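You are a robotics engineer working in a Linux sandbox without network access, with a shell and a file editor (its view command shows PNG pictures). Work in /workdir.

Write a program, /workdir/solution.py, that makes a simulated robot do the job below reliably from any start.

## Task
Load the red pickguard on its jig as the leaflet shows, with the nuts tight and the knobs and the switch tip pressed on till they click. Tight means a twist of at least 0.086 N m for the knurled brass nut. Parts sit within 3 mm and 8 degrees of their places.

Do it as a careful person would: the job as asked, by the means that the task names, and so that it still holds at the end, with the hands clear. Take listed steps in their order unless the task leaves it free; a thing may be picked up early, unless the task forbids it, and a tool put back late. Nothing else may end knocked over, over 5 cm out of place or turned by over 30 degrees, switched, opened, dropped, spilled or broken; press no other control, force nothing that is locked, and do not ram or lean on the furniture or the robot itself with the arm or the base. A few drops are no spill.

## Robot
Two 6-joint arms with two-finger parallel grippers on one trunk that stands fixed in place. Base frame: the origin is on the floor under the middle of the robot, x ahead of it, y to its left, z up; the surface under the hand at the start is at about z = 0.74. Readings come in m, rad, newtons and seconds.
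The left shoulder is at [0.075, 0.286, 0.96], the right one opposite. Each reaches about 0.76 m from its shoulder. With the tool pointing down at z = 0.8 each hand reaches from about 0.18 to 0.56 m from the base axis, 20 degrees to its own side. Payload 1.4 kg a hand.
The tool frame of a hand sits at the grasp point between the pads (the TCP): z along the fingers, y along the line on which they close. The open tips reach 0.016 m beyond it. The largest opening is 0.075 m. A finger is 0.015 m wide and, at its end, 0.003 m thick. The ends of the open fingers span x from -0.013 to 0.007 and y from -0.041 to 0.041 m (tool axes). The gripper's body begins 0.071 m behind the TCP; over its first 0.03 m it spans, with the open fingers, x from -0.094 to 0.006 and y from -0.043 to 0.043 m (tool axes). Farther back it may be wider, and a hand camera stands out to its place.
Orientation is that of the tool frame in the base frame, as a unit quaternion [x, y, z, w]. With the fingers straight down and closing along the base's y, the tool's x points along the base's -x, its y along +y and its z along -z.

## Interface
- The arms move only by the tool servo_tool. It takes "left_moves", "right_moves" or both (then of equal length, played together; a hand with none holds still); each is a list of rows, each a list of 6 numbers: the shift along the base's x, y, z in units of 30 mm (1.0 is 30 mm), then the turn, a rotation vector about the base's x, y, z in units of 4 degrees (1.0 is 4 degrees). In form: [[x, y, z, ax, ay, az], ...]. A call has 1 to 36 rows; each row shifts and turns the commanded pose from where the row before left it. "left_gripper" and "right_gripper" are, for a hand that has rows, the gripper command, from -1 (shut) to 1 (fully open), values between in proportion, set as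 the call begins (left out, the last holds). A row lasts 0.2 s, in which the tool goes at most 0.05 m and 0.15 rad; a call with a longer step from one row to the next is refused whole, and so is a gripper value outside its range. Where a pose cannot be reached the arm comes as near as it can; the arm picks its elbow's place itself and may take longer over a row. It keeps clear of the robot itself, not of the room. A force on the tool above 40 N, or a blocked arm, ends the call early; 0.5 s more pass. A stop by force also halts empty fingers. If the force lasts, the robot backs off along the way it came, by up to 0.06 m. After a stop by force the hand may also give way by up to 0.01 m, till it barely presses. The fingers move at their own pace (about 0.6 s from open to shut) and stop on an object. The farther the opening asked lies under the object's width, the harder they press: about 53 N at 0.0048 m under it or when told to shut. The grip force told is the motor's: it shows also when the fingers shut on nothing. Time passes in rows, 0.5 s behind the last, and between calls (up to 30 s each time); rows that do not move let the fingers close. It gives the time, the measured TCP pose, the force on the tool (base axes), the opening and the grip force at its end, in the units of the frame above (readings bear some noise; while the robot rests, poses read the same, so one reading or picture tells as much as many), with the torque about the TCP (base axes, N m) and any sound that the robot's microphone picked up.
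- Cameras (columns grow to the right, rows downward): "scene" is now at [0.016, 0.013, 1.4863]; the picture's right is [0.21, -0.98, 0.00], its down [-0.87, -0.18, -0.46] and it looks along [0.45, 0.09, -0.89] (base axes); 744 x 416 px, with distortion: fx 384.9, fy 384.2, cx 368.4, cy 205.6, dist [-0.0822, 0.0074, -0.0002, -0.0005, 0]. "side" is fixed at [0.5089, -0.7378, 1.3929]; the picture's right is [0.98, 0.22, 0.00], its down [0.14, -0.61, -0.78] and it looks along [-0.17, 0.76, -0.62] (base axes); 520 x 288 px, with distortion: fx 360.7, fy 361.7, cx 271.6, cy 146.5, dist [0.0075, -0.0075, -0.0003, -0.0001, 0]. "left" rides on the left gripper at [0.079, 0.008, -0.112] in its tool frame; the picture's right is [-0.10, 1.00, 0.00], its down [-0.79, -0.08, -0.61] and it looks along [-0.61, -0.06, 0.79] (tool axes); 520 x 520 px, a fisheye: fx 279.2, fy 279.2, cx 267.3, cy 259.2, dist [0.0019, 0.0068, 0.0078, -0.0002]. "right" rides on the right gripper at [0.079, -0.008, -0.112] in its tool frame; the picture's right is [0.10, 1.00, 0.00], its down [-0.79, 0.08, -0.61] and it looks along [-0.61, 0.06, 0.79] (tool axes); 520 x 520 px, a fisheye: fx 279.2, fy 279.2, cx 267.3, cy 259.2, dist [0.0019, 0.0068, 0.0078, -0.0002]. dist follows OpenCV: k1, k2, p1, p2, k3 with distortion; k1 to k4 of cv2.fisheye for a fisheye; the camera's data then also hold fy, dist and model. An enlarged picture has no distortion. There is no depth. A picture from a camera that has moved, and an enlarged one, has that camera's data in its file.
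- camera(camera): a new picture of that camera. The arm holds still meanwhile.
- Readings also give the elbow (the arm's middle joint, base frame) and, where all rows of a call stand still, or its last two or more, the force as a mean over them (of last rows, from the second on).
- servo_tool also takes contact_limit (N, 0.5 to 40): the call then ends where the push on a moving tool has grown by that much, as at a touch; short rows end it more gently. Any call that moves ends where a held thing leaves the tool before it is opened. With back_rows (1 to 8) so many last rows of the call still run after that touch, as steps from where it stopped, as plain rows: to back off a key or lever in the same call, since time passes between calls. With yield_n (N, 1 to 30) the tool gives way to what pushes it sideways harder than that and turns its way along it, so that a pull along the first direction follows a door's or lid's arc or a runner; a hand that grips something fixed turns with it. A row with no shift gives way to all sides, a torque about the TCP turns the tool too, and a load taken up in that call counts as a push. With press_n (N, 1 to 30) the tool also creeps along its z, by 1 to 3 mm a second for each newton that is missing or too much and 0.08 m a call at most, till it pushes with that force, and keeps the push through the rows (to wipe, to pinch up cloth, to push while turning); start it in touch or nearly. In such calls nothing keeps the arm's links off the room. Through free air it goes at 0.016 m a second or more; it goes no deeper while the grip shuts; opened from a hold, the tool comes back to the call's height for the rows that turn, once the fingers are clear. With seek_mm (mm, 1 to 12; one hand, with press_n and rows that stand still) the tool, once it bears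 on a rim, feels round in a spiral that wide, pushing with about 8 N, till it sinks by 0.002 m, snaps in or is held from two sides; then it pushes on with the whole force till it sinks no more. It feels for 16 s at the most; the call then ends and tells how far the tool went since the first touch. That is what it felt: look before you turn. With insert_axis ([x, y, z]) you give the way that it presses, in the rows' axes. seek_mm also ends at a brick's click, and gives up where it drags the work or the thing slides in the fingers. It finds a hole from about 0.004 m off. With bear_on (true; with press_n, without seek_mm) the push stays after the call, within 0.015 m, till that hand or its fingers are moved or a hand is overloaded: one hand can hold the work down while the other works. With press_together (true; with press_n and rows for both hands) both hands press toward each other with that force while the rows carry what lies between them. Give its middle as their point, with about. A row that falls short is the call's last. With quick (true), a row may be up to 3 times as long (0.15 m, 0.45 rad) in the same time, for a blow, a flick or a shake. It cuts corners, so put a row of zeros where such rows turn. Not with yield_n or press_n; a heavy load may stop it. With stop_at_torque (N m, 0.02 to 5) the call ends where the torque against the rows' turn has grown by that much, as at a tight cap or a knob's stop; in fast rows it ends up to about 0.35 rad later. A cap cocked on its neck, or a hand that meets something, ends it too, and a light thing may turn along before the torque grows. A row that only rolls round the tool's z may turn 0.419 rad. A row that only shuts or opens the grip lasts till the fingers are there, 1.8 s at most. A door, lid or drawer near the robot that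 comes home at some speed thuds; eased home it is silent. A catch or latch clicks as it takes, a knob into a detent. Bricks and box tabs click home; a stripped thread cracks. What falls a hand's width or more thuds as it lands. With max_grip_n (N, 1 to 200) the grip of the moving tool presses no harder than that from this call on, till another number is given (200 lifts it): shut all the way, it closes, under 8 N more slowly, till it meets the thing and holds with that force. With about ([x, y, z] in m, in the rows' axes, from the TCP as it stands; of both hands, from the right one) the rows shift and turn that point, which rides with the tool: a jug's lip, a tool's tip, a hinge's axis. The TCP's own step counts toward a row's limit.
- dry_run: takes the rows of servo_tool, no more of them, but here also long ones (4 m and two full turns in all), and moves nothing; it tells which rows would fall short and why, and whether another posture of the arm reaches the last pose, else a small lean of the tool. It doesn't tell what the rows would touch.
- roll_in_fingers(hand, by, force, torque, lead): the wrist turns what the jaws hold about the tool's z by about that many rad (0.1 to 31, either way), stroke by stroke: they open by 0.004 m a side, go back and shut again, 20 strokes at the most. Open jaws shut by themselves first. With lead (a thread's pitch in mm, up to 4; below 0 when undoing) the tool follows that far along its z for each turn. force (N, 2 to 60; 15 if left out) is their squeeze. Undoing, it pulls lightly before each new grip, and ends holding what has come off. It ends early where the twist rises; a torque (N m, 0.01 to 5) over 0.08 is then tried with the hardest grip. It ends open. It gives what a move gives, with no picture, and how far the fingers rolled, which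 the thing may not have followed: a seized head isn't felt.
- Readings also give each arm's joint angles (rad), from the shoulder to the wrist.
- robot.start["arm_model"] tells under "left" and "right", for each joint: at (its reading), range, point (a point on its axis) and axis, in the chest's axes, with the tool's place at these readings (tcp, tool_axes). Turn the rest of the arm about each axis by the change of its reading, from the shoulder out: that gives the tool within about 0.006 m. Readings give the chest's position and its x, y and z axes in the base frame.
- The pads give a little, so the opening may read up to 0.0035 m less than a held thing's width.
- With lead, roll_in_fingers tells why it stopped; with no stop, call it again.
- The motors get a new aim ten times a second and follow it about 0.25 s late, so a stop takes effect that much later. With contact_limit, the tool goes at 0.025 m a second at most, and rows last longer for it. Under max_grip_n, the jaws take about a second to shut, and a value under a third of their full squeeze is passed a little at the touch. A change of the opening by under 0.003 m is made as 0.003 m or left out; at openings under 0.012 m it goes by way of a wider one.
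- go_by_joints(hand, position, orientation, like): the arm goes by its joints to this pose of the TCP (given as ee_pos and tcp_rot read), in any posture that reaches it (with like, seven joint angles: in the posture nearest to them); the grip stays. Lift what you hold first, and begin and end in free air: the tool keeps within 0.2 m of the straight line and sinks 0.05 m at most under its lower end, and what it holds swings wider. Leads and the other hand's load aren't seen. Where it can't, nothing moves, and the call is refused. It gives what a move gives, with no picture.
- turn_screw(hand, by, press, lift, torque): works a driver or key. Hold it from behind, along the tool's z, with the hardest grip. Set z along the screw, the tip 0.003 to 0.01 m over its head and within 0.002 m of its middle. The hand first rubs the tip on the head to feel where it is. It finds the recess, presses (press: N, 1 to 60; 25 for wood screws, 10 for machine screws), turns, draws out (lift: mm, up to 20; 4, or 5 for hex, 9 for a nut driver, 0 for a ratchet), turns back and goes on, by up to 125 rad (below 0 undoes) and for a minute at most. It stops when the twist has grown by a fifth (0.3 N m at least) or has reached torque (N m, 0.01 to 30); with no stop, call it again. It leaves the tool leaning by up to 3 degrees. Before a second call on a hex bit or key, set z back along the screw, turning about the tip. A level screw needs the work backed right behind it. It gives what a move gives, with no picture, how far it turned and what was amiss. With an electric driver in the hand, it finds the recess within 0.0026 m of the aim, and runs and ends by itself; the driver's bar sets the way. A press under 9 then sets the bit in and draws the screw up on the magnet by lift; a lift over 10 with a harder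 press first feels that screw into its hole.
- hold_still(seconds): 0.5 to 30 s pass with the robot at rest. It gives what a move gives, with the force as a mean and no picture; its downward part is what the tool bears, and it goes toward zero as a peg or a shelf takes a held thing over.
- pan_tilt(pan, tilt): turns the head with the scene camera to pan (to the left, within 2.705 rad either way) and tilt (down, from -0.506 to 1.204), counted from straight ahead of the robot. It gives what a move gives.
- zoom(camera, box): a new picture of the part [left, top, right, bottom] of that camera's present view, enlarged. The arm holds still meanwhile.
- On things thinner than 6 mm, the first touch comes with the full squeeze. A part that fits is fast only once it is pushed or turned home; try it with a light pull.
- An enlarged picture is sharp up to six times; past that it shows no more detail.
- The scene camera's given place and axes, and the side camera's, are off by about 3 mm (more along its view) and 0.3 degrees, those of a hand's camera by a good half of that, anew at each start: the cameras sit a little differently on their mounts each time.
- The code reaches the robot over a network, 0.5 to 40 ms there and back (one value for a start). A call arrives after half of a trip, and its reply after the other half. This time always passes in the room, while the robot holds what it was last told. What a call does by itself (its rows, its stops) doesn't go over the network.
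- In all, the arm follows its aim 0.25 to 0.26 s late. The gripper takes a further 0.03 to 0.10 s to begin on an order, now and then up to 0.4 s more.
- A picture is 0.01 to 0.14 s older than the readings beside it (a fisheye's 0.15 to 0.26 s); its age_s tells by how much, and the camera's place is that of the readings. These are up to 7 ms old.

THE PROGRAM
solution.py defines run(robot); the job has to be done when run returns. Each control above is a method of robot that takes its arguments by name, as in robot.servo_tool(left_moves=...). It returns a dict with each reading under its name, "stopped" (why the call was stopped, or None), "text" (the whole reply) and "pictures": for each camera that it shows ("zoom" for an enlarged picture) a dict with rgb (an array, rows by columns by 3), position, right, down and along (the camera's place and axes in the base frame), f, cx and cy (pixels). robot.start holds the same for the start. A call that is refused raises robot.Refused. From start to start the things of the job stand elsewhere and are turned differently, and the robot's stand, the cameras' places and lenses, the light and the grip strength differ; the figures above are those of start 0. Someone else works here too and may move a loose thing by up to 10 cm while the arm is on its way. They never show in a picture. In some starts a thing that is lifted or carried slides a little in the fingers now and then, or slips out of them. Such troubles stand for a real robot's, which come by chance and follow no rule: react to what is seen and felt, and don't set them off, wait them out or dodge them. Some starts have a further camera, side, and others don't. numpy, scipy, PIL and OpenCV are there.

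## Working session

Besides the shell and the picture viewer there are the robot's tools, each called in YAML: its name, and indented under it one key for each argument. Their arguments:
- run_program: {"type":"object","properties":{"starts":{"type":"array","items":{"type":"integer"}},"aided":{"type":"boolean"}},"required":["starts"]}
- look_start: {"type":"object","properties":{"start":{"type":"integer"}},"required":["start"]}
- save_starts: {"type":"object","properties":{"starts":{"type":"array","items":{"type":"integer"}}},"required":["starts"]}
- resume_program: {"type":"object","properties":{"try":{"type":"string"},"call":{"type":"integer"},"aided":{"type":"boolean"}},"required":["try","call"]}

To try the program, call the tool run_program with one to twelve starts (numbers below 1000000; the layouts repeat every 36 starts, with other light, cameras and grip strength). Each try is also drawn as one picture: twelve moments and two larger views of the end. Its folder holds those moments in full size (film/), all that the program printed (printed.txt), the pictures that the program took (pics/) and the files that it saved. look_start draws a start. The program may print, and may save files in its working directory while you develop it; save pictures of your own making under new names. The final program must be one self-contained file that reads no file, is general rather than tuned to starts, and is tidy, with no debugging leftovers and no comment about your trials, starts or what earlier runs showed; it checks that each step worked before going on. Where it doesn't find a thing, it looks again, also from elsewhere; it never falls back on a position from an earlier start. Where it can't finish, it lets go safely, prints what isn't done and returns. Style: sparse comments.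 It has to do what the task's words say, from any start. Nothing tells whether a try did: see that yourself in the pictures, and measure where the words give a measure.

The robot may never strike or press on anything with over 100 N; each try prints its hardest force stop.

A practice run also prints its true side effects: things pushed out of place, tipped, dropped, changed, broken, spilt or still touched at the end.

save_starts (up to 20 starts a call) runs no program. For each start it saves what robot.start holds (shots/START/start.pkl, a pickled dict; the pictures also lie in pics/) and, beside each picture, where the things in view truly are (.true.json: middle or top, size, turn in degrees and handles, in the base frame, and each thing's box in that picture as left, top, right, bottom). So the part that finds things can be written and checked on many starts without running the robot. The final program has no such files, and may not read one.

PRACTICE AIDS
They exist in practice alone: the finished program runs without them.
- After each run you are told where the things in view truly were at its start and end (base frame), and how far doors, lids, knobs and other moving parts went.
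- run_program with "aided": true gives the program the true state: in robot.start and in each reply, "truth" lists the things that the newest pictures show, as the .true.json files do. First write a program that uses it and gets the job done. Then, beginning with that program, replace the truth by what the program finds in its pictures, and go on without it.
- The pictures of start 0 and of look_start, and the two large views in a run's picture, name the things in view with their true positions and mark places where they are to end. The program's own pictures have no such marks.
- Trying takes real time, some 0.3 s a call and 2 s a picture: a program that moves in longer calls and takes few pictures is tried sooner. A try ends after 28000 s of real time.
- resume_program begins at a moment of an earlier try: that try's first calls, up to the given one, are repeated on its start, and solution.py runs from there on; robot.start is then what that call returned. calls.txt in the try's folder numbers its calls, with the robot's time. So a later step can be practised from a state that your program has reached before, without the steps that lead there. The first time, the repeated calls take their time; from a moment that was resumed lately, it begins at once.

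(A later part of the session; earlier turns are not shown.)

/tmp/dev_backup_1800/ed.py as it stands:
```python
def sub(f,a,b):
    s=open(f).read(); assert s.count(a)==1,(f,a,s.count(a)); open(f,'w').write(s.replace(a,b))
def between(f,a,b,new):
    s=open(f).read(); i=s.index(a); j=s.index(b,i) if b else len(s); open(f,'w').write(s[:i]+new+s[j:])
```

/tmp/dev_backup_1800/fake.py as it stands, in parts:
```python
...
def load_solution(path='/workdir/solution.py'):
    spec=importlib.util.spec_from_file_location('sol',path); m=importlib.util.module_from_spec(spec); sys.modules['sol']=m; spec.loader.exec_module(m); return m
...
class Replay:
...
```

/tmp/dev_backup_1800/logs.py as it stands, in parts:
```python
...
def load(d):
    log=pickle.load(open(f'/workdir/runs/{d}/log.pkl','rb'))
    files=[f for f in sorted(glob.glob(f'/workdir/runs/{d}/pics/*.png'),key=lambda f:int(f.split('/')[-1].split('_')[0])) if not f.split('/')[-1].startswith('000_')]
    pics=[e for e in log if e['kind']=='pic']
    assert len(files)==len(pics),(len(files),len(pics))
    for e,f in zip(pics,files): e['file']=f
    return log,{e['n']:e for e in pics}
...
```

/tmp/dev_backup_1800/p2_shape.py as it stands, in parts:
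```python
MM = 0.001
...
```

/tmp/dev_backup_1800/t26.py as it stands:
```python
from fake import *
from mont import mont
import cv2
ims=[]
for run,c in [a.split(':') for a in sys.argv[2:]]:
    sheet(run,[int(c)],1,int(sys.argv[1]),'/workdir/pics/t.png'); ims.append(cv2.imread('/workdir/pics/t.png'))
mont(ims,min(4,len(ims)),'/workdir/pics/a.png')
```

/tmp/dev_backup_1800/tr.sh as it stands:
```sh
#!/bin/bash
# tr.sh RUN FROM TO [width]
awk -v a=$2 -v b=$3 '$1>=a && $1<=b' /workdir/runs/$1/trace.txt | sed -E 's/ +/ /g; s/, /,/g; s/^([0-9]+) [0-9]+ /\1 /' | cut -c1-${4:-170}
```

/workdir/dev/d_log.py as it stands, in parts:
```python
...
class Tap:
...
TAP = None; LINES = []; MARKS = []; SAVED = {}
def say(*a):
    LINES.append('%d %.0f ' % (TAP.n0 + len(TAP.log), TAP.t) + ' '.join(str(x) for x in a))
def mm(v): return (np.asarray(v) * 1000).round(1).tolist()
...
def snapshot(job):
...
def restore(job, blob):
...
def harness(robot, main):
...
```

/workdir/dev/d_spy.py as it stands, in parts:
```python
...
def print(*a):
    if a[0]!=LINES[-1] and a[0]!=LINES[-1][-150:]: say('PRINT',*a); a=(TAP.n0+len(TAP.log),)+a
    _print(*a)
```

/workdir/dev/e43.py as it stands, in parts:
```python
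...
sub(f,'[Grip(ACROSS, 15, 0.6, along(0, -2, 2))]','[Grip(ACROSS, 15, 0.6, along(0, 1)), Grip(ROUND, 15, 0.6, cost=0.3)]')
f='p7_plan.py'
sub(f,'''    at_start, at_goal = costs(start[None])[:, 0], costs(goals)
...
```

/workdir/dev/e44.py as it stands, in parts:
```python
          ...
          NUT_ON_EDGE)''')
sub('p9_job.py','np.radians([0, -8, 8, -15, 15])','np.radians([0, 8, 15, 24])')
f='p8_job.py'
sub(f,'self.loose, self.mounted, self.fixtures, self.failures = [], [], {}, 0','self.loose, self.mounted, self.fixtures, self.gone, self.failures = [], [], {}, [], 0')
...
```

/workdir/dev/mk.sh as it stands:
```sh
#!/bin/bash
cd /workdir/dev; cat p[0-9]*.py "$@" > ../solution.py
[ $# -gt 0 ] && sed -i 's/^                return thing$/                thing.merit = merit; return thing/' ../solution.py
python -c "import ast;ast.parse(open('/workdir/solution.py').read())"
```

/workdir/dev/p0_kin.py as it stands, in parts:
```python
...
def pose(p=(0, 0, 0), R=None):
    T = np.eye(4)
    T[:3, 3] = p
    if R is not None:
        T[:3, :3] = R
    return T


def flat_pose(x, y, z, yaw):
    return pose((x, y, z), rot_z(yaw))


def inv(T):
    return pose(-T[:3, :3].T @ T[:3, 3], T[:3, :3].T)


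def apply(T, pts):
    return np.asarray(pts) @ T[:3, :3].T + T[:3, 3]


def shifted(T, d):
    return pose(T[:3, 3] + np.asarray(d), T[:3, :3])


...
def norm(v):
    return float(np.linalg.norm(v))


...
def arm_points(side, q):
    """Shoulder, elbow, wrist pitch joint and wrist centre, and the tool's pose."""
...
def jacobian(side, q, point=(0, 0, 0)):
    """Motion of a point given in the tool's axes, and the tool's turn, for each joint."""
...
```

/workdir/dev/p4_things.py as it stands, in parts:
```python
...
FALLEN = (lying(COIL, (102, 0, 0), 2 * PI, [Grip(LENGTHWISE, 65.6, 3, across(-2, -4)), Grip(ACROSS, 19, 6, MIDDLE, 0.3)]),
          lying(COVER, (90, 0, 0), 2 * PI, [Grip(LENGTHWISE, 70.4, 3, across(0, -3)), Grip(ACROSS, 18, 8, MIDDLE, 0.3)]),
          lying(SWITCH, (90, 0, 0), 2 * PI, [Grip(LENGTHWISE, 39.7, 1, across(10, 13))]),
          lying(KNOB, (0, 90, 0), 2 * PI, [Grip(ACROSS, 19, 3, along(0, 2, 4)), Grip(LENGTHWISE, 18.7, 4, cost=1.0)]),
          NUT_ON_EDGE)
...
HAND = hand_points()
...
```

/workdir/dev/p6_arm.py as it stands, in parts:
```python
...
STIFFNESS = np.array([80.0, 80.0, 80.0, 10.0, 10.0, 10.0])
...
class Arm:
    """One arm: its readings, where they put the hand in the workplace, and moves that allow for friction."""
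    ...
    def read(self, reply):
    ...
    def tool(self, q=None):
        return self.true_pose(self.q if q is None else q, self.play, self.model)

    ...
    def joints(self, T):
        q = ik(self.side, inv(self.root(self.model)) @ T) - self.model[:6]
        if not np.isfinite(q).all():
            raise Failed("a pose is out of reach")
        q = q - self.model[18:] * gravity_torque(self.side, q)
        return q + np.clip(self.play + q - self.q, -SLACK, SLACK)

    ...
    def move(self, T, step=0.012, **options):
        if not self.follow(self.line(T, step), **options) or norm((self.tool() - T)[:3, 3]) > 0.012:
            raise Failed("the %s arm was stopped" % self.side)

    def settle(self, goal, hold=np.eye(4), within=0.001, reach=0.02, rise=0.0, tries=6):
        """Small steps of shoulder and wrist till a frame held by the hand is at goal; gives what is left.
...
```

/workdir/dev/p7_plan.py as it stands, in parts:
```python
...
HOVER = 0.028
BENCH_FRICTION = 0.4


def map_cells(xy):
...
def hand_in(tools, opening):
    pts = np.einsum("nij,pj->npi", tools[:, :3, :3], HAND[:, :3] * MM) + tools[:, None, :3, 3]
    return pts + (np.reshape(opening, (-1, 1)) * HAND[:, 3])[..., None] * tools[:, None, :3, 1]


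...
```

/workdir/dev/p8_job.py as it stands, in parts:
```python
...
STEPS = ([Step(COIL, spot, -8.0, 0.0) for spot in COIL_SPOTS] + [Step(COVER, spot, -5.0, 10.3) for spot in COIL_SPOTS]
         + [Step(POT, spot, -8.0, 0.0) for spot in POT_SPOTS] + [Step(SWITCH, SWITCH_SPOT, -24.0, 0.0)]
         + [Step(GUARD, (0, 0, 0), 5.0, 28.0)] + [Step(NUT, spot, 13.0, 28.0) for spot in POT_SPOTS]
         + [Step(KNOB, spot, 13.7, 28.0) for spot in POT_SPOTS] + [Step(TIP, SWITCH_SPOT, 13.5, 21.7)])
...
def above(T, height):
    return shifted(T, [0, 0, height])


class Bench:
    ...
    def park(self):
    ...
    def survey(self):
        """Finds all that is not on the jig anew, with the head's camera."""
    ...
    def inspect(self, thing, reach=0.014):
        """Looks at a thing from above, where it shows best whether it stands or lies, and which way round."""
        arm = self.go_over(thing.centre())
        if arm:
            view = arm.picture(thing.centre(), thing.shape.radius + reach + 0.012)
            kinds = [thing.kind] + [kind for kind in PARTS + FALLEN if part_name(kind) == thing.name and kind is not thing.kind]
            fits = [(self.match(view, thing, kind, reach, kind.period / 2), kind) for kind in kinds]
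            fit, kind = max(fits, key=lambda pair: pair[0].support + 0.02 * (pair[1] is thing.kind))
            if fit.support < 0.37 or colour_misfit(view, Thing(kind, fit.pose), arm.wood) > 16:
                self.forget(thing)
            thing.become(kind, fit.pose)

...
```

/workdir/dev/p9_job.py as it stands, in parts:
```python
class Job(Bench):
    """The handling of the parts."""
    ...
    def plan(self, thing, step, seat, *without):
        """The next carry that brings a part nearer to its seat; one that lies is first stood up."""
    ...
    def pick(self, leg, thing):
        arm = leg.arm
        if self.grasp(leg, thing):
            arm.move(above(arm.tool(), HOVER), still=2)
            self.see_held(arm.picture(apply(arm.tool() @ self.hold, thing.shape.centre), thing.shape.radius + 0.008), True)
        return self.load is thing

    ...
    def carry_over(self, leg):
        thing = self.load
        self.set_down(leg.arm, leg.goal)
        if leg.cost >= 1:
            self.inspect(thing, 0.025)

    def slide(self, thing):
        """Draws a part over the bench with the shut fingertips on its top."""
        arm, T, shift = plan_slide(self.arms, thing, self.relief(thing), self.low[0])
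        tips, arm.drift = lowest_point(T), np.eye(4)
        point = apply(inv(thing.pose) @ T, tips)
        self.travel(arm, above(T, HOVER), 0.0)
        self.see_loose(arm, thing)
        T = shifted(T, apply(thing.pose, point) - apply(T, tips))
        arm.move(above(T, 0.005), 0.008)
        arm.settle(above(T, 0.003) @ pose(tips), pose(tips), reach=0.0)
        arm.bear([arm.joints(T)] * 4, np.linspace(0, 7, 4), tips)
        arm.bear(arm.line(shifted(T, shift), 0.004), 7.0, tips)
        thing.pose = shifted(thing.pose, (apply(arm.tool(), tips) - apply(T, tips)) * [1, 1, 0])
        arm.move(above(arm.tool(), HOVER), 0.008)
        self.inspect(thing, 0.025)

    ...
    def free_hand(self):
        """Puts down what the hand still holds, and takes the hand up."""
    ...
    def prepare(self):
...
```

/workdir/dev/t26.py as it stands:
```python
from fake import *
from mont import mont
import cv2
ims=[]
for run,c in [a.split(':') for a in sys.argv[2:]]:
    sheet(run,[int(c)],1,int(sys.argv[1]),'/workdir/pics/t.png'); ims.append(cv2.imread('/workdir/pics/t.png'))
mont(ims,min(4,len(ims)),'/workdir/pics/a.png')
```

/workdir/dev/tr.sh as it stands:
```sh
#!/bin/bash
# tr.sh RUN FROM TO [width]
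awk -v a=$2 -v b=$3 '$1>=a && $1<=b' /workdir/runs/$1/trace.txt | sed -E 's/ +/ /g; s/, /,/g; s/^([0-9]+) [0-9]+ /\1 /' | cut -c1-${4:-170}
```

```bash
cd /workdir/dev; ./tr.sh 033_start6 94 102 170 | grep -v 'fit find\|fit rate\|fit match' | head -30;  ./tr.sh 033_start11 50 115 900 | grep 'look_round\|survey'; cat p0_kin.py | sed -n '60,142p'
```

```text
94 inspect (2) switch tip [494.7,-161.0,740.1] 20
94 stand_up (8) STOOD
94 PRINT now switch tip
94 PRINT stands switch tip
94 TEST nut
96 inspect (2) lying lying nut [384.0,-210.9,740.6] 179
96 PICK lying lying nut right [384.0,-210.9,740.6] w 15.0 lean 42 final
99 move (1) [-0.6,-1.2,0.0] [-0.3,0.1,-0.2]
100 move (1) [-0.0,0.3,0.6] [0.0,0.0,0.2]
100 settle (0) err 0.3 at [-0.0,0.3,0.6] [0.0,0.0,0.2]
101 grip (1) 0.0
101 PRINT FAILED nut the fingers did not close on the nut
57 look_round (0) pickgua(437,377,761|1) coil(501,-204,740|39) coil(601,-212,740|102) coil(535,-17,740|155) cover(601,-134,740|6) cover(395,-73,740|161) cover(422,-220,740|98) switch(257,309,740|64) pot(229,155,740|32) pot(232,67,740|32) pot(717,-117,740|-107) knob(377,-151,740|-0) knob(301,-77,740|0) knob(209,-147,740|0) nut(237,223,740|0) nut(469,-95,740|0) nut(345,-190,740|0) lying s(228,374,740|120) stand(437,377,761|1) leaflet(598,133,740|0) bar(254,-103,740|90) MISSING []
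93 survey (11) jig [422.8,132.8,770.0] pickgua(437,377,761|1) coil(501,-204,740|39) coil(446,-25,740|121) coil(535,-17,740|155) cover(601,-134,740|6) cover(395,-73,740|161) cover(422,-220,740|98) switch(257,309,740|64) pot(229,155,740|33) pot(232,67,740|32) pot(717,-117,740|-107) knob(377,-151,740|-0) knob(301,-77,740|0) knob(209,-147,740|0) nut(237,223,740|0) nut(469,-95,740|0) nut(345,-190,740|0) lying s(299,400,740|-33) stand(437,377,761|1) leaflet(598,133,740|0) bar(254,-103,740|89) MISSING []
def shifted(T, d):
    return pose(T[:3, 3] + np.asarray(d), T[:3, :3])


def yaw_of(T):
    return np.arctan2(T[1, 0], T[0, 0])


def wrap(a, period=2 * PI):
    return (a + period / 2) % period - period / 2


def norm(v):
    return float(np.linalg.norm(v))


# Joint values used here: base yaw, shoulder, elbow, wrist pitch, wrist lean, wrist roll.
JOINT_LOW = np.array([-2.55, -1.535, 0.035, -1.535, -1.535, -2.059])
JOINT_HIGH = np.array([2.55, 2.059, 3.054, 1.535, 1.535, 2.059])
UPPER, FORE, FORE_BEND = 0.264, np.hypot(0.245, 0.06), np.arctan2(0.06, 0.245)
WRIST_DROP, WRIST_IN_TOOL = 0.074, np.array([-0.044, 0.0, -0.1663])
ARM_ROOT = {"left": np.array([0.06, 0.3, 0.96]), "right": np.array([0.06, -0.3, 0.96])}


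def arm_points(side, q):
    """Shoulder, elbow, wrist pitch joint and wrist centre, and the tool's pose."""
    Z = rot_z(q[0])
    bend, pitch = q[1] + q[2] - PI / 2 - FORE_BEND, q[1] + q[2] + q[3] - PI
    shoulder = ARM_ROOT[side] + Z @ [0.02, 0, 0]
    elbow = shoulder + Z @ [UPPER * np.sin(q[1]), 0, UPPER * np.cos(q[1])]
    knuckle = elbow + Z @ [FORE * np.cos(bend), 0, -FORE * np.sin(bend)]
    wrist = knuckle + Z @ rot_y(pitch) @ [0, 0, -WRIST_DROP]
    R = Z @ rot_y(pitch) @ rot_x(q[4]) @ rot_z(q[5]) @ DOWN
    return np.array([shoulder, elbow, knuckle, wrist]), pose(wrist - R @ WRIST_IN_TOOL, R)


def fk(side, q):
    return arm_points(side, q)[1]


def ik(side, T):
    """Joint values for one pose or a stack of poses; NaN where it is out of reach."""
    R = T[..., :3, :3]
    w = T[..., :3, 3] + R @ WRIST_IN_TOOL - ARM_ROOT[side]
    q1 = np.arctan2(w[..., 1], w[..., 0])
    c, s = np.cos(q1)[..., None], np.sin(q1)[..., None]
    M = R @ DOWN
    m0, m1, m2 = c * M[..., 0, :] + s * M[..., 1, :], c * M[..., 1, :] - s * M[..., 0, :], M[..., 2, :]
    pitch = np.arctan2(m0[..., 2], m2[..., 2])
    q5 = np.arcsin(np.clip(-m1[..., 2], -1, 1))
    q6 = np.arctan2(m1[..., 0], m1[..., 1])
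    r = np.hypot(w[..., 0], w[..., 1]) - 0.02 + WRIST_DROP * np.sin(pitch)
    h = w[..., 2] + WRIST_DROP * np.cos(pitch)
    with np.errstate(invalid="ignore"):
        bend = np.arccos((r * r + h * h - UPPER ** 2 - FORE ** 2) / (2 * UPPER * FORE))
    q2 = np.arctan2(r, h) - np.arctan2(FORE * np.sin(bend), UPPER + FORE * np.cos(bend))
    q3 = bend + FORE_BEND
    return np.stack([q1, q2, q3, pitch + PI - q2 - q3, q5, q6], -1)


def joint_margin(q):
    """Distance to the nearest joint stop or to the stretched elbow; -1 where out of reach."""
    m = np.minimum(q - JOINT_LOW, JOINT_HIGH - q).min(-1)
    return np.nan_to_num(np.minimum(m, 0.5 * (q[..., 2] - FORE_BEND - 0.2)), nan=-1.0)


def jacobian(side, q, point=(0, 0, 0)):
    """Motion of a point given in the tool's axes, and the tool's turn, for each joint."""
    (shoulder, elbow, knuckle, wrist), T = arm_points(side, q)
    Z = rot_z(q[0])
    axes = np.array([Z[:, 2], Z[:, 1], Z[:, 1], Z[:, 1], Z @ rot_y(q[1] + q[2] + q[3] - PI)[:, 0], -T[:3, 2]])
    origins = np.array([ARM_ROOT[side], shoulder, elbow, knuckle, wrist, wrist])
    return np.vstack([np.cross(axes, apply(T, point) - origins).T, axes.T])


def gravity_torque(side, q):
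    (shoulder, elbow, knuckle, wrist), T = arm_points(side, q)
    centres = np.array([(shoulder + elbow) / 2, (elbow + knuckle) / 2, (knuckle + wrist) / 2, wrist,
                        apply(T, [-0.04, 0, -0.09])])
    weights = 9.81 * np.array([1.2, 1.0, 0.45, 0.4, 0.75])
    ahead = rot_z(q[0])[:, 0]
    pitching = [weights[k:] @ ((centres[k:] - joint) @ ahead) for k, joint in enumerate((shoulder, elbow, knuckle))]
    return np.r_[0, pitching, -weights[4] * jacobian(side, q, [-0.04, 0, -0.09])[2, 4:]]
```

```bash
cd /workdir/dev; cat > t43.py <<'E'
from fake import *
m=load_solution()
d=pickle.load(open('/workdir/runs/033_start17/log.pkl','rb'))
for i in (54,56,57,58,59,62,63,65):
    r=d['log'][i][2]; j=np.array(r['right_joint angles'])[[0,1,3,4,5,6]]-[0,0,0,0,np.pi/2,0]; q=j*[1,1,1,1,-1,-1]
    P,T=m.arm_points('right',q); H=m.hand_in(T[None],0)[0]; k=H[:,2].argsort()[:1]
    body=np.flatnonzero(m.HAND[:,2]<-40); kb=body[H[body,2].argmin()]
    print(i+1,'knuckle',m.mm(P[2]),'wrist',m.mm(P[3]),'tcp',m.mm(T[:3,3]),'tilt %.0f'%np.degrees(np.arccos(-T[2,2])),'x',T[:3,0].round(2).tolist(),'body low',m.HAND[kb,:3].tolist(),m.mm(H[kb]))
E
python t43.py
```

```text
55 knuckle [546.4, -152.2, 905.7] wrist [610.8, -132.6, 875.0] tcp [753.7, -70.3, 802.3] tilt 66 x [-0.17, 0.98, -0.11] body low [6.0, -43.0, -71.0] [671.7, -79.8, 791.7]
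57 knuckle [545.4, -154.6, 877.4] wrist [609.4, -135.4, 845.6] tcp [750.9, -72.8, 770.4] tilt 65 x [-0.18, 0.98, -0.11] body low [6.0, -43.0, -71.0] [668.8, -82.7, 761.2]
58 knuckle [543.2, -155.3, 873.7] wrist [607.7, -136.0, 843.0] tcp [750.3, -73.0, 770.2] tilt 66 x [-0.18, 0.98, -0.1] body low [6.0, -43.0, -71.0] [668.3, -82.8, 759.8]
59 knuckle [541.7, -154.7, 870.7] wrist [607.4, -134.8, 843.1] tcp [753.0, -70.8, 777.4] tilt 68 x [-0.17, 0.98, -0.1] body low [6.0, -43.0, -71.0] [671.5, -80.6, 763.2]
60 knuckle [542.0, -155.6, 869.7] wrist [608.3, -135.8, 843.7] tcp [755.4, -71.6, 781.6] tilt 70 x [-0.17, 0.98, -0.1] body low [6.0, -43.0, -71.0] [674.3, -81.1, 765.6]
63 knuckle [541.6, -154.7, 867.9] wrist [607.5, -134.8, 840.7] tcp [753.3, -70.6, 775.8] tilt 69 x [-0.17, 0.98, -0.1] body low [6.0, -43.0, -71.0] [671.9, -80.3, 761.3]
64 knuckle [548.0, -152.8, 876.4] wrist [612.5, -133.3, 845.7] tcp [755.6, -71.3, 773.1] tilt 66 x [-0.17, 0.98, -0.1] body low [6.0, -43.0, -71.0] [673.5, -80.4, 762.6]
66 knuckle [448.4, -178.2, 871.1] wrist [509.8, -158.9, 834.7] tcp [646.2, -100.4, 747.7] tilt 61 x [-0.18, 0.97, -0.14] body low [6.0, -43.0, -71.0] [563.7, -110.4, 744.2]
```

View /workdir/runs/033_start17/film/06_149s.png

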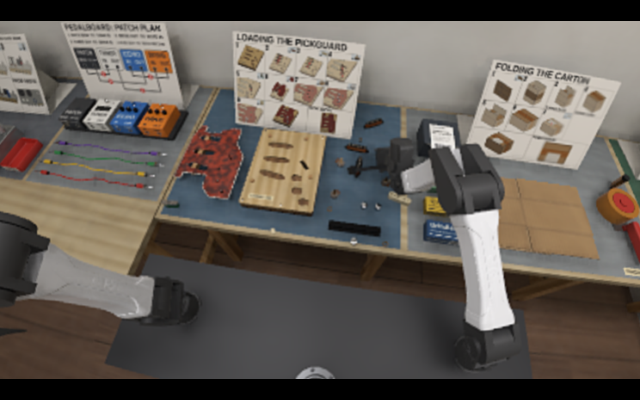

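```bash
cd /workdir/dev; python - <<'E'
import cv2,numpy as np
a=cv2.imread('/workdir/start0/pics/000_right.png'); b=cv2.imread('/workdir/runs/033_start17/film.png')[600:1000,760:1160]
s=cv2.imread('/workdir/start0/pics/000_side.png')
a=cv2.resize(a,(640,640)); b=cv2.resize(b,(640,640))
g=lambda x:(255*(x/255.)**0.6).astype(np.uint8)
cv2.imwrite('/workdir/pics/a.png',np.hstack([g(a),g(b)]))
E
```

```text
(no output)
```

View /workdir/pics/a.png

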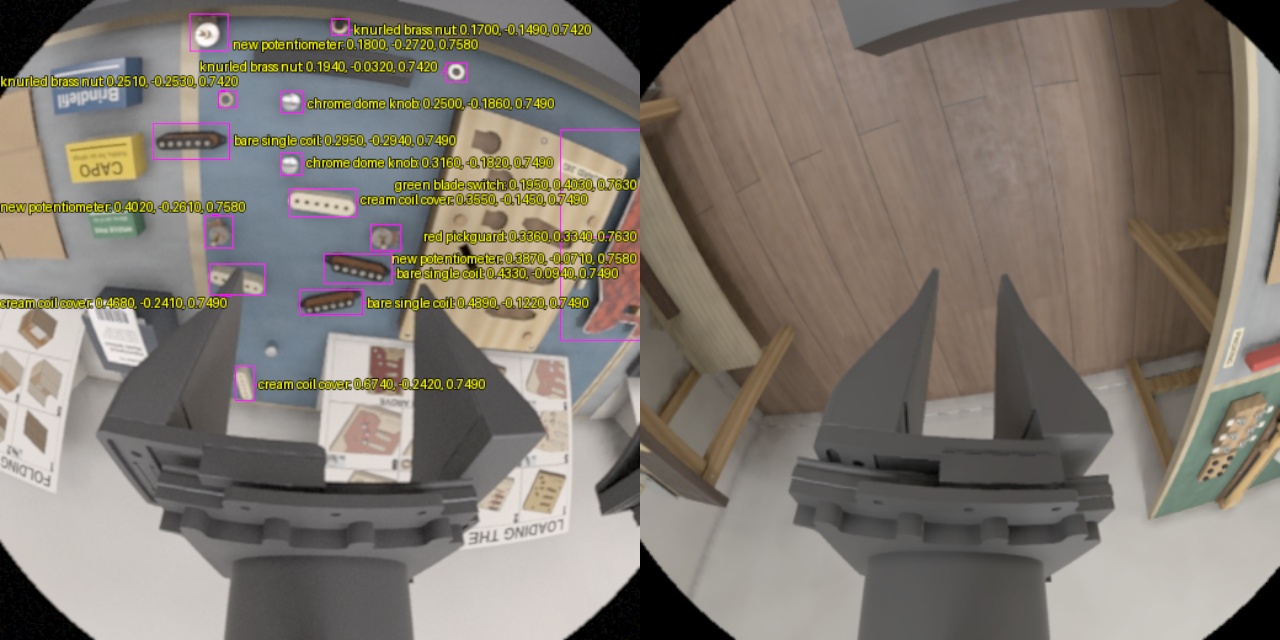

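```bash
cd /workdir/dev; cat > t43.py <<'E'
from fake import *
m=load_solution()
d=pickle.load(open('/workdir/runs/033_start17/log.pkl','rb'))
R=Replay('033_start17'); m.TAP=m.Tap(R); m.LINES.append(''); job=m.Job(m.TAP); m.restore(job,d['saved'][53]); arm=job.arms[1]
cov=max([t for t in job.loose if t.name=='cover'],key=lambda t:t.pose[0,3])
pts=m.apply(cov.pose,np.c_[np.arange(-35,36,10),np.zeros(8),np.full(8,18)]*1e-3)
for i in (54,56,57,58,59,62,63,65):
    r=d['log'][i][2]; arm.read(r); T=arm.tool(); H=m.hand_in(T[None],0)[0]
    body=np.flatnonzero(m.HAND[:,2]<-40); kb=body[H[body,2].argmin()]
    print(i+1,'tip z',m.mm(H[:,2].min()),'body low',m.HAND[kb,:3].tolist(),m.mm(H[kb]),'cover top in tool',m.mm(m.apply(m.inv(T),pts[[3,5,7]])),r['right_moment'])
E
python t43.py
```

```text
55 tip z 793.7 body low [6.0, -43.0, -71.0] [670.1, -71.4, 793.7] cover top in tool [[-78.9, -100.3, -91.4], [-61.8, -94.6, -82.8], [-44.6, -89.0, -74.1]] [-0.01, 0.01, 0.01]
57 tip z 761.7 body low [6.0, -43.0, -71.0] [667.4, -73.9, 762.8] cover top in tool [[-79.5, -71.6, -101.2], [-62.4, -65.7, -92.6], [-45.3, -59.9, -84.0]] [0.01, 0.0, -0.06]
58 tip z 760.5 body low [6.0, -43.0, -71.0] [666.7, -74.3, 760.5] cover top in tool [[-79.4, -68.5, -102.0], [-62.3, -62.8, -93.3], [-45.2, -57.1, -84.6]] [0.01, 0.0, -0.04]
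59 tip z 765.2 body low [6.0, -43.0, -71.0] [670.6, -73.1, 765.2] cover top in tool [[-80.0, -72.2, -105.1], [-62.8, -67.1, -96.1], [-45.7, -61.9, -87.2]] [0.01, 0.03, 0.03]
60 tip z 767.5 body low [6.0, -43.0, -71.0] [672.8, -72.4, 767.5] cover top in tool [[-80.3, -74.0, -107.0], [-63.1, -69.2, -97.9], [-46.0, -64.3, -88.8]] [0.01, 0.03, 0.0]
63 tip z 763.1 body low [6.0, -43.0, -71.0] [671.1, -72.9, 763.1] cover top in tool [[-80.3, -70.1, -106.5], [-63.1, -65.0, -97.5], [-46.0, -60.0, -88.5]] [-0.01, -0.02, 0.02]
64 tip z 764.6 body low [6.0, -43.0, -71.0] [672.8, -72.9, 764.6] cover top in tool [[-80.1, -74.1, -105.5], [-62.9, -68.6, -96.9], [-45.8, -63.0, -88.3]] [0.03, -0.02, -0.01]
66 tip z 739.1 body low [6.0, -43.0, -71.0] [564.2, -105.3, 746.5] cover top in tool [[-64.0, -8.6, -13.8], [-47.1, -1.6, -5.8], [-30.1, 5.4, 2.1]] [-0.28, 0.33, 0.1]
```

```bash
cd /workdir/dev; cat > t44.py <<'E'
import pickle,glob,numpy as np
from scipy.spatial.transform import Rotation as Ro
out=[]
for f in sorted(glob.glob('/workdir/runs/0[23]*/log.pkl')):
    try: d=pickle.load(open(f,'rb'))
    except Exception as e: continue
    cmd={}
    for i,(n,kw,r) in enumerate(d['log']):
        if n=='go_by_joints': cmd[kw['hand']]=[np.array(kw['position']),Ro.from_quat(kw['orientation'])]
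        if n=='servo_tool':
            for s in ('left','right'):
                if s+'_moves' in kw and s in cmd:
                    dev=[]
                    for row in kw[s+'_moves']:
                        cmd[s][0]=cmd[s][0]+np.array(row[:3])*.03; cmd[s][1]=Ro.from_rotvec(np.array(row[3:])*np.radians(4))*cmd[s][1]
                        dev.append(np.linalg.norm(cmd[s][0]-r[s+'_ee_pos'])*1e3)
                    a=(cmd[s][1]*Ro.from_quat(r[s+'_tcp_rot']).inv()).magnitude()
                    st=r['stopped']
                    if st and 'blocked' in st: out.append((1e3,f.split('/')[3],i+1,np.round(dev[-6:]).tolist(),round(a,3),st[:40]))
                    elif not st: out.append((dev[-1],f.split('/')[3],i+1,np.round(dev[-3:]).tolist(),round(a,3),''))
                    if st: cmd.pop(s)
out.sort(key=lambda x:-x[0])
for o in out[:22]: print(o[1:])
E
python t44.py
```

```text
('025_start10', 6, [353.0, 339.0, 325.0, 310.0, 296.0, 280.0], 2.114, 'stopped in row 3 (right hand): the arm w')
('030_start3', 1309, [18.0, 55.0, 92.0, 130.0, 130.0, 130.0], 0.228, 'stopped in row 7 (right hand): the arm w')
('033_start17', 64, [18.0, 41.0, 77.0, 112.0], 0.293, 'stopped in row 4 (right hand): the arm w')
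('030_start3', 1308, [103.0, 103.0, 103.0], 0.179, '')
('030_start7', 1539, [93.0, 93.0, 93.0], 0.264, '')
('030_start3', 1307, [88.0, 88.0, 88.0], 0.151, '')
('026_start10', 42, [86.0, 86.0, 86.0], 0.208, '')
('030_start7', 1538, [80.0, 80.0, 80.0], 0.223, '')
('033_start2', 62, [23.0, 51.0, 79.0], 0.207, '')
('026_start10', 40, [75.0, 75.0, 75.0], 0.181, '')
('030_start3', 1306, [74.0, 74.0, 74.0], 0.126, '')
('030_start7', 1537, [70.0, 70.0, 70.0], 0.192, '')
('026_start10', 38, [64.0, 64.0, 64.0], 0.147, '')
('030_start7', 1536, [61.0, 61.0, 61.0], 0.16, '')
('033_start17', 66, [58.0, 60.0, 61.0], 0.168, '')
('030_start3', 1305, [59.0, 59.0, 59.0], 0.103, '')
('030_start7', 1584, [59.0, 59.0, 59.0], 0.126, '')
('030_start7', 1583, [52.0, 52.0, 52.0], 0.119, '')
('030_start7', 1535, [50.0, 50.0, 50.0], 0.129, '')
('026_start10', 36, [50.0, 50.0, 50.0], 0.121, '')
('030_start7', 1582, [46.0, 46.0, 46.0], 0.107, '')
('030_start7', 1492, [46.0, 46.0, 46.0], 0.116, '')
```

```bash
cd /workdir/dev; ./tr.sh 033_start6 94 102 170 | grep 'fit match' | tail -12; python - <<'E'
import pickle,numpy as np
from scipy.spatial.transform import Rotation as Ro
d=pickle.load(open('/workdir/runs/033_start6/log.pkl','rb'))
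for i in (97,99,100):
    r=d['log'][i][2]; print(r['right_ee_pos'],Ro.from_quat(r['right_tcp_rot']).as_matrix().round(2).T.tolist(),r['right_ft_force'])
E
./tr.sh 033_start2 92 131 170 | grep -v 'fit match\| move '
```

```text
94 fit match sup 0.38 n 46 [0.2,-0.2,-0.0] [0.0,-0.0,1.2]
94 fit match sup 0.39 n 46 [-0.0,-0.2,0.1] [-0.0,-0.0,0.5]
96 fit match sup 0.55 n 76 [-0.8,-0.8,0.6] [-0.1,0.0,-0.6]
96 fit match sup 0.55 n 76 [0.0,0.2,0.6] [-0.1,0.0,-0.4]
96 fit match sup 0.55 n 76 [-0.8,-0.8,0.6] [-0.1,0.0,-0.6]
96 fit match sup 0.55 n 76 [0.0,0.2,0.6] [-0.1,0.0,-0.4]
96 fit match sup 0.28 n 34 [-0.4,-1.4,0.0] [0.0,-0.0,2.5]
96 fit match sup 0.31 n 78 [1.1,-0.0,0.0] [-0.0,0.0,0.1]
96 fit match sup 0.29 n 34 [0.5,-0.8,0.0] [0.0,-0.0,-0.6]
96 fit match sup 0.28 n 78 [-0.0,-0.3,-0.0] [0.0,-0.1,-0.6]
98 fit match sup 0.42 n 78 [0.2,0.7,0.4] [-0.0,-0.0,-0.2]
98 fit match sup 0.66 n 78 [-1.9,-0.1,1.2] [-0.0,-0.0,-0.0]
92 inspect (2) switch tip [282.1,416.5,740.4] 81
92 stand_up (9) STOOD
92 PRINT now switch tip
92 PRINT stands switch tip
92 TEST nut
94 inspect (2) lying lying nut [381.8,5.1,740.2] 180
94 PICK lying lying nut left [381.8,5.1,740.2] w 15.0 lean 50 final
103 settle (5) err 0.9 at [0.2,-0.9,-0.3] [-0.5,0.0,0.1]
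104 grip (1) 13.7
106 fit see_held sup 0.83 n 53 [0.0,0.6,0.0] [0.2,-0.1,-0.0]
111 grip (1) 24.6
114 inspect (2) lying nut [284.8,244.6,740.0] 80
114 stand_up (8) STOOD
114 PRINT now lying nut
114 PICK lying nut left [284.8,244.6,740.0] w 15.0 lean 42 final
119 settle (1) err 1.0 at [-0.9,0.2,-0.7] [-0.0,0.3,-0.0]
120 grip (1) 13.7
122 fit see_held sup 0.46 n 48 [-0.2,0.2,-0.5] [0.2,-0.0,0.0]
127 grip (1) 24.8
130 inspect (2) nut [283.7,325.6,740.4] 80
130 stand_up (8) STOOD
130 PRINT now nut
130 PRINT stands nut
131 real 289 cpu 64Traceback (most recent call last):
  File "<stdin>", line 5, in <module>
KeyError: 'right_ee_pos'
```

```bash
cd /workdir/dev; ./tr.sh 033_start17 125 126 170 | grep 'fit match';  ./tr.sh 033_start0 100 104 170 | grep -v 'fit find' | head -20; python t26.py 440 033_start17:126 033_start17:115 033_start17:124 033_start17:110; cat p5_g_detect.py
```

```text
126 fit match sup 0.56 n 76 [0.4,-0.4,-0.2] [-0.0,-0.0,0.3]
126 fit match sup 0.56 n 76 [0.3,0.1,-0.2] [-0.0,-0.0,0.3]
126 fit match sup 0.56 n 76 [0.4,-0.4,-0.2] [-0.0,-0.0,0.3]
126 fit match sup 0.56 n 76 [0.3,0.1,-0.2] [-0.0,-0.0,0.3]
126 fit match sup 0.24 n 78 [-0.1,-0.0,0.1] [-0.0,-0.0,2.2]
126 fit match sup 0.63 n 78 [-0.0,1.5,-0.0] [-0.0,-0.4,-0.1]
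126 fit match sup 0.34 n 78 [-0.1,-0.5,-0.0] [-0.0,-0.1,0.2]
126 fit match sup 0.24 n 34 [-0.4,0.3,0.0] [-0.0,-0.0,-0.1]
100 fit match sup 0.15 n 38 [1.0,0.2,0.0] [0.0,-0.0,0.0]
100 fit match sup 0.67 n 38 [0.2,0.1,0.4] [-0.0,0.1,0.4]
100 fit match sup 0.18 n 46 [0.0,-1.7,0.0] [-0.0,0.0,-0.1]
100 fit match sup 0.40 n 46 [0.1,-0.1,-0.0] [-0.0,-0.0,-0.1]
100 fit match sup 0.38 n 46 [0.2,0.6,0.0] [0.0,0.0,0.7]
100 fit match sup 0.40 n 46 [0.3,-0.3,-0.0] [0.0,-0.0,1.9]
100 inspect (3) switch tip [523.1,362.0,740.4] 60
100 stand_up (10) STOOD
100 PRINT now switch tip
100 PRINT stands switch tip
100 TEST nut
103 fit match sup 0.27 n 72 [-0.1,0.5,0.0] [-0.0,-0.0,-0.0]
103 fit match sup 0.54 n 72 [-0.2,-0.2,-1.4] [0.0,-0.0,0.0]
103 fit match sup 0.27 n 72 [-0.1,0.5,0.0] [-0.0,-0.0,-0.0]
103 fit match sup 0.54 n 72 [-0.2,-0.2,-1.4] [0.0,-0.0,0.0]
103 fit match sup 0.20 n 48 [0.1,0.7,0.0] [-0.0,0.0,-2.7]
103 fit match sup 0.30 n 48 [0.2,0.1,0.1] [-0.0,0.0,2.7]
103 fit match sup 0.26 n 34 [0.1,0.1,-0.1] [0.0,0.0,1.4]
103 fit match sup 0.26 n 48 [-0.3,-0.0,-0.0] [-0.0,-0.0,-0.2]
103 inspect (3) lying lying nut [249.0,-253.4,738.6] -180


def silhouette(view, shape, T, corner=(0, 0), size=None):
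    mask = np.zeros(size or (view.h, view.w), np.uint8)
    for solid in shape.solids:
        uv = np.clip(view.project(apply(T, solid.corners)) - corner, -2e4, 2e4)
        cv2.fillConvexPoly(mask, cv2.convexHull(np.round(uv * 8).astype(np.int32)), 1, shift=3)
    return mask


def widened(mask, cells):
    return cv2.dilate(mask, cv2.getStructuringElement(cv2.MORPH_ELLIPSE, (2 * cells + 1,) * 2))


def running_median(image, reach, axis):
    pad = [(reach * (k == axis),) * 2 for k in range(3)]
    window = np.sort(np.lib.stride_tricks.sliding_window_view(np.pad(image, pad, constant_values=np.nan), 2 * reach + 1, axis))
    return np.nan_to_num(np.take_along_axis(window, np.isfinite(window).sum(-1, keepdims=True) // 2, -1)[..., 0], nan=9.0)


def standing_out(flat, bare):
    """From 0 to 1, how unlike the bench a pixel is, whose colour runs in stripes along or across it."""
    image = tones(flat, 0.7)
    bench, gaps = np.where(bare[..., None] > 0, image, np.nan), []
    for axis, sparse in enumerate((bench[::6], bench[:, ::6])):
        usual = cv2.resize(running_median(sparse, 15, axis), (flat.w, flat.h), interpolation=cv2.INTER_NEAREST)
        gaps.append(np.linalg.norm((image - usual) * np.float32([1, 1.5, 2]), axis=-1))
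    return np.clip((np.minimum(*gaps) - 0.08) / 0.2, 0, 1) * bare


def window(image, centre, half):
    return cv2.getRectSubPix(image, (2 * half + 1,) * 2, tuple(map(float, centre)))


def match_kind(flat, odd, kind, level, uv, span):
    """The best pose for this kind near a pixel of the level picture, by its edges and by the patch that it covers."""
    best, point = (1.1, None), flat.on_plane(uv, level + kind.shape.centre[2])
    half = int(1.5 * kind.shape.radius / flat.cell) + 6
    patch, tries = window(odd, uv, half + span), []
    for yaw in np.arange(0, kind.period or 0.01, min(0.003 / kind.shape.radius, 0.3)):
        T = flat_pose(*(point - rot_z(yaw) @ kind.shape.centre)[:2], level, yaw)
        inside = silhouette(flat, kind.shape, T, uv - half, (2 * half + 1,) * 2)
        round_it = widened(inside, 5) - widened(inside, 1)
        template = (inside / max(inside.sum(), 1) - round_it / max(round_it.sum(), 1)).astype(np.float32)
        tries.append((T, cv2.matchTemplate(patch, template, cv2.TM_CCORR)))
    enough = max(0.1, max(scores.max() for _, scores in tries) - 0.25)
    for T, scores in tries:
        if scores.max() > enough:
            samples = kind.shape.edges[kind.shape.shown(apply(inv(T), flat.T[:3, 3]))]
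            scores += 2 * cv2.GaussianBlur(shift_scores(flat, T, samples[::1 + len(samples) // 120], 1, span), (0, 0), 0.6)
            row, column = np.unravel_index(scores.argmax(), scores.shape)
            if scores[row, column] > best[0]:
                there = flat.on_plane(uv + [column - span, row - span], point[2])
                best = (float(scores[row, column]), shifted(T, there - point))
    return best


def wood_tone(view, jig):
    uv = view.project(apply(jig.pose, np.mgrid[-0.14:0.14:0.005, -0.1:0.1:0.005, 0:1].reshape(3, -1).T))
    return np.median(view.sample(uv[view.inside(uv)], tones(view, 0.7)), 0)


def colour_misfit(view, thing, wood):
    inner = cv2.erode(silhouette(view, thing.shape, thing.pose), np.ones((3, 3), np.uint8)) > 0
    if not inner.any():
        return np.inf
    miss = tones(view, 0.7)[inner].mean(0) - wood - thing.kind.colour
    spread = [0.5 if miss[0] > 0 and thing.name in SHINY else 0.2, 0.045 if thing.name == TIP.name else 0.12, 0.07]
    return float(((miss / spread) ** 2).sum())


def in_view(flat, view, things, level, support):
    """The pixels of a level picture that show the bench, or the top of a support, with nothing known in front."""
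    hidden = silhouette(flat, SLAB, np.eye(4))
    for thing in things:
        if support is None or (thing is not support and apply(thing.pose, thing.shape.corners)[:, 2].max() > level):
            hidden |= silhouette(flat, thing.shape, thing.pose)
    if view.tool is not None:
        pts = flat.on_plane(np.stack(np.meshgrid(np.arange(0, flat.w, 4), np.arange(0, flat.h, 4)), -1), level)
        back = inv(view.tool)
        hand = hand_hides(apply(back, view.T[:3, 3]), apply(back, pts.reshape(-1, 3)), view.width).reshape(pts.shape[:2])
        hidden |= widened(cv2.resize(hand.astype(np.uint8), (flat.w, flat.h)), 4)
    for outline in support.shape.marks[1:] if support else ():
        cv2.fillConvexPoly(hidden, cv2.convexHull(flat.project(apply(support.pose, outline[:, :3])).round().astype(np.int32)), 1)
    bare = (1 - widened(hidden, 2)) * flat.covered
    return bare if support is None else bare * silhouette(flat, support.shape, support.pose)


def find_parts(views, low, high, wanted, things, wood, support=None):
    """Looks in pictures from one place for the parts whose names are wanted, on the bench or on top of a support."""
    level = TABLE if support is None else support.pose[2, 3] + TOPS[support.name]
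    flat = level_view(views, level, np.subtract(low, 0.03), np.add(high, 0.03), 0.001)
    odd = standing_out(flat, in_view(flat, views[0], things, level, support)).astype(np.float32)
    found = []

    @cache
    def rate(name, x, y, w, h, area):
        kind, uv = next(kind for kind in PARTS + FALLEN if kind.name == name), np.array([x + w // 2, y + h // 2])
        point = flat.on_plane(uv, level)
        if area < 0.5 * (kind.shape.radius / flat.cell) ** 2 or (point[:2] < low).any() or (point[:2] > high).any():
            return 0.0, None
        score, T = match_kind(flat, odd, kind, level, uv, int(np.clip(max(w, h) / 2 - 500 * kind.shape.radius, 8, 60)))
        if T is None:
            return 0.0, None
        thing = Thing(kind, T)
        view = max(views, key=lambda view: np.minimum(view.project(point), [view.w, view.h] - view.project(point)).min())
        fit = fit_thing(view, thing, things, world_prior(T, [0.002, 0.002, 0.0001], [0.001, 0.001, 0.08]), (4, 3, 2.5))
        thing.pose = fit.pose
        return score + 2 * fit.support - 0.25 * max(0.0, colour_misfit(flat, thing, wood) - 2), thing

    def lacking(kind):
        return wanted.count(part_name(kind)) > sum(thing.name == part_name(kind) for thing in found)

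    def best_match(kind):
        solid = cv2.morphologyEx((odd > 0.5).astype(np.uint8), cv2.MORPH_OPEN, np.ones((3, 3), np.uint8))
        patches = [tuple(patch) for patch in cv2.connectedComponentsWithStats(widened(solid, 2))[2][1:]]
        for patch in sorted(patches, key=lambda patch: -rate(kind.name, *patch)[0]):
            merit, thing = rate(kind.name, *patch)
            rivals = (rate(rival.name, *patch) for rival in PARTS if lacking(rival) and part_name(rival) != part_name(kind) and merit < 3.5)
            if merit > 2.3 and not any(other > merit and norm(rival.centre() - thing.centre()) < 0.012 for other, rival in rivals):
                return thing

    for kind in PARTS * 2 + FALLEN:
        while lacking(kind) and (thing := best_match(kind)):
            found.append(thing)
            odd *= 1 - widened(silhouette(flat, thing.shape, thing.pose), 3)
    return found
```

View /workdir/pics/a.png

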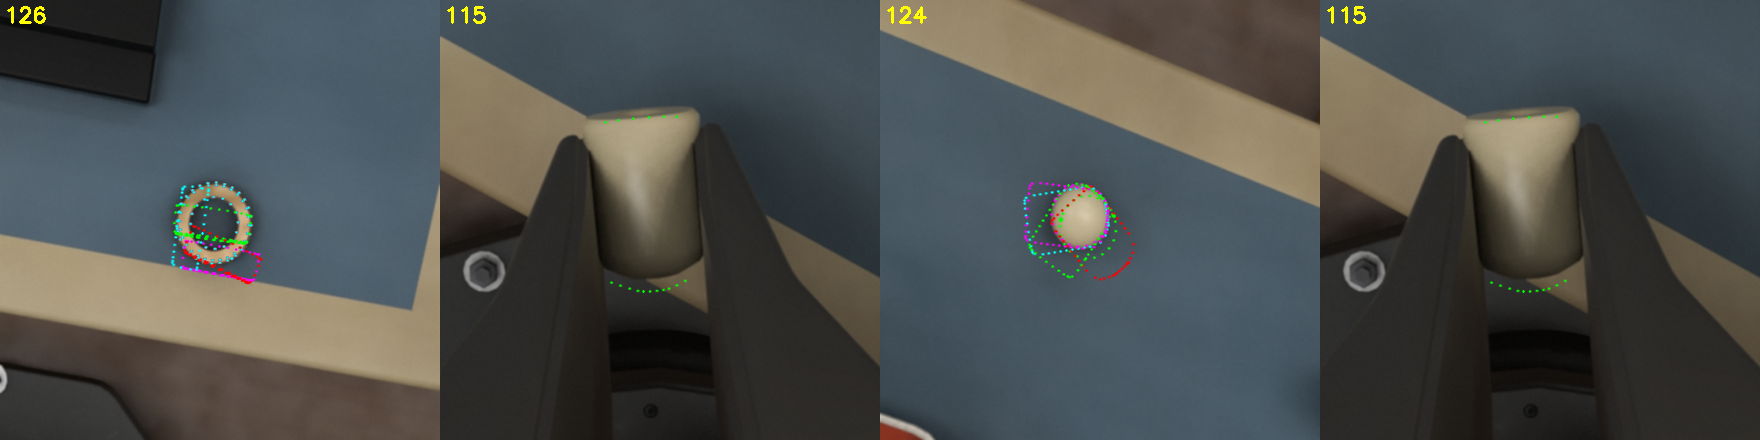

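```bash
cd /workdir/dev; python - <<'E'
from ed import *
sub('p8_job.py',"key=lambda pair: pair[0].support + 0.02 * (pair[1] is thing.kind))","key=lambda pair: pair[0].support - 0.12 * any(pair[1] is kind for kind in FALLEN))")
between('p9_job.py',"        arm.move(above(T, 0.005), 0.008)\n","        arm.move(above(arm.tool(), HOVER), 0.008)\n        self.inspect(thing, 0.025)",
'''        arm.move(above(T, 0.005), 0.008, still=2)
        arm.settle(above(T, 0.003) @ pose(tips), pose(tips), 0.002, 0.0, tries=3)
        force = min(7.0, MOST_GIVE / (jacobian(arm.side, arm.q, tips)[2] ** 2 / STIFFNESS).sum())
        arm.bear([arm.joints(T)] * 4, np.linspace(0, force, 4), tips)
        first, stages = apply(arm.tool(), tips), int(norm(shift) / 0.015) + 1
        for stage in np.linspace(0, 1, 3 * stages + 1)[1:].reshape(-1, 3):
            if arm.lost or apply(arm.tool(), tips)[2] < first[2] - 0.004:
                break
            arm.bear([arm.joints(shifted(T, s * shift)) for s in stage], force, tips)
        thing.pose = shifted(thing.pose, (apply(arm.tool(), tips) - first) * [1, 1, 0])
''')
sub('p7_plan.py',"BENCH_FRICTION = 0.4\n","BENCH_FRICTION = 0.4\nMOST_GIVE = 0.068\n")
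E
grep -n "def slide" -A22 p9_job.py; cat >> d_spy.py <<'E'
_bear=Arm.bear
def bear(s,path,forces,point,*a):
    import sys; r=_bear(s,path,forces,point,*a)
    if sys._getframe(1).f_code.co_name=='slide': say('   bear',r,'%.1f'%np.max(forces),mm(apply(s.tool(),point)),TAP.log[-1][2].get(s.side+'_ft_force'))
    return r
Arm.bear=bear
E
cat > d_x10.py <<'E'
def main(robot):
    job=Job(robot); job.prepare()
    def seat_of(step): return job.jig.pose @ flat_pose(step.spot[0]*MM, step.spot[1]*MM, step.seat*MM, np.radians(step.spot[2]))
    def attempt(name,f):
        snapshot(job); say('TEST',name)
        try: f()
        except Failed as e:
            print('FAILED',name,e); job.free_hand(); job.survey()
    for step in (STEPS[0],STEPS[3],STEPS[11]):
        for _ in range(5):
            todo=[(t,job.plan(t,step,seat_of(step))) for t in job.loose if t.name==step.kind.name]
            todo=[(t,l) for t,l in todo if l is None or (l.cost>=1 and not l.final)]
            if not todo: break
            thing,leg=todo[0]
            if leg is None:
                print('slide',thing.name,mm(thing.pose[:2,3])); attempt('slide',lambda:job.slide(thing)); print('  to',mm(thing.pose[:2,3]))
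            else:
                print('fetch',thing.name,mm(thing.pose[:2,3]),leg.cost); attempt('fetch',lambda:job.pick(leg,thing) and job.carry_over(leg)); print('  to',mm(thing.pose[:2,3]))
    job.park()
def run(robot): harness(robot,main)
E
./mk.sh d_log.py d_spy.py d_x10.py
```

```text
123:    def slide(self, thing):
124-        """Draws a part over the bench with the shut fingertips on its top."""
125-        arm, T, shift = plan_slide(self.arms, thing, self.relief(thing), self.low[0])
126-        tips, arm.drift = lowest_point(T), np.eye(4)
127-        point = apply(inv(thing.pose) @ T, tips)
128-        self.travel(arm, above(T, HOVER), 0.0)
129-        self.see_loose(arm, thing)
130-        T = shifted(T, apply(thing.pose, point) - apply(T, tips))
131-        arm.move(above(T, 0.005), 0.008, still=2)
132-        arm.settle(above(T, 0.003) @ pose(tips), pose(tips), 0.002, 0.0, tries=3)
133-        force = min(7.0, MOST_GIVE / (jacobian(arm.side, arm.q, tips)[2] ** 2 / STIFFNESS).sum())
134-        arm.bear([arm.joints(T)] * 4, np.linspace(0, force, 4), tips)
135-        first, stages = apply(arm.tool(), tips), int(norm(shift) / 0.015) + 1
136-        for stage in np.linspace(0, 1, 3 * stages + 1)[1:].reshape(-1, 3):
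137-            if arm.lost or apply(arm.tool(), tips)[2] < first[2] - 0.004:
138-                break
139-            arm.bear([arm.joints(shifted(T, s * shift)) for s in stage], force, tips)
140-        thing.pose = shifted(thing.pose, (apply(arm.tool(), tips) - first) * [1, 1, 0])
141-        arm.move(above(arm.tool(), HOVER), 0.008)
142-        self.inspect(thing, 0.025)
143-
144-    def make_way(self, thing, step, seat):
145-        """Moves another part that is in the way of this one, or else slides this one to where it can be grasped."""
```

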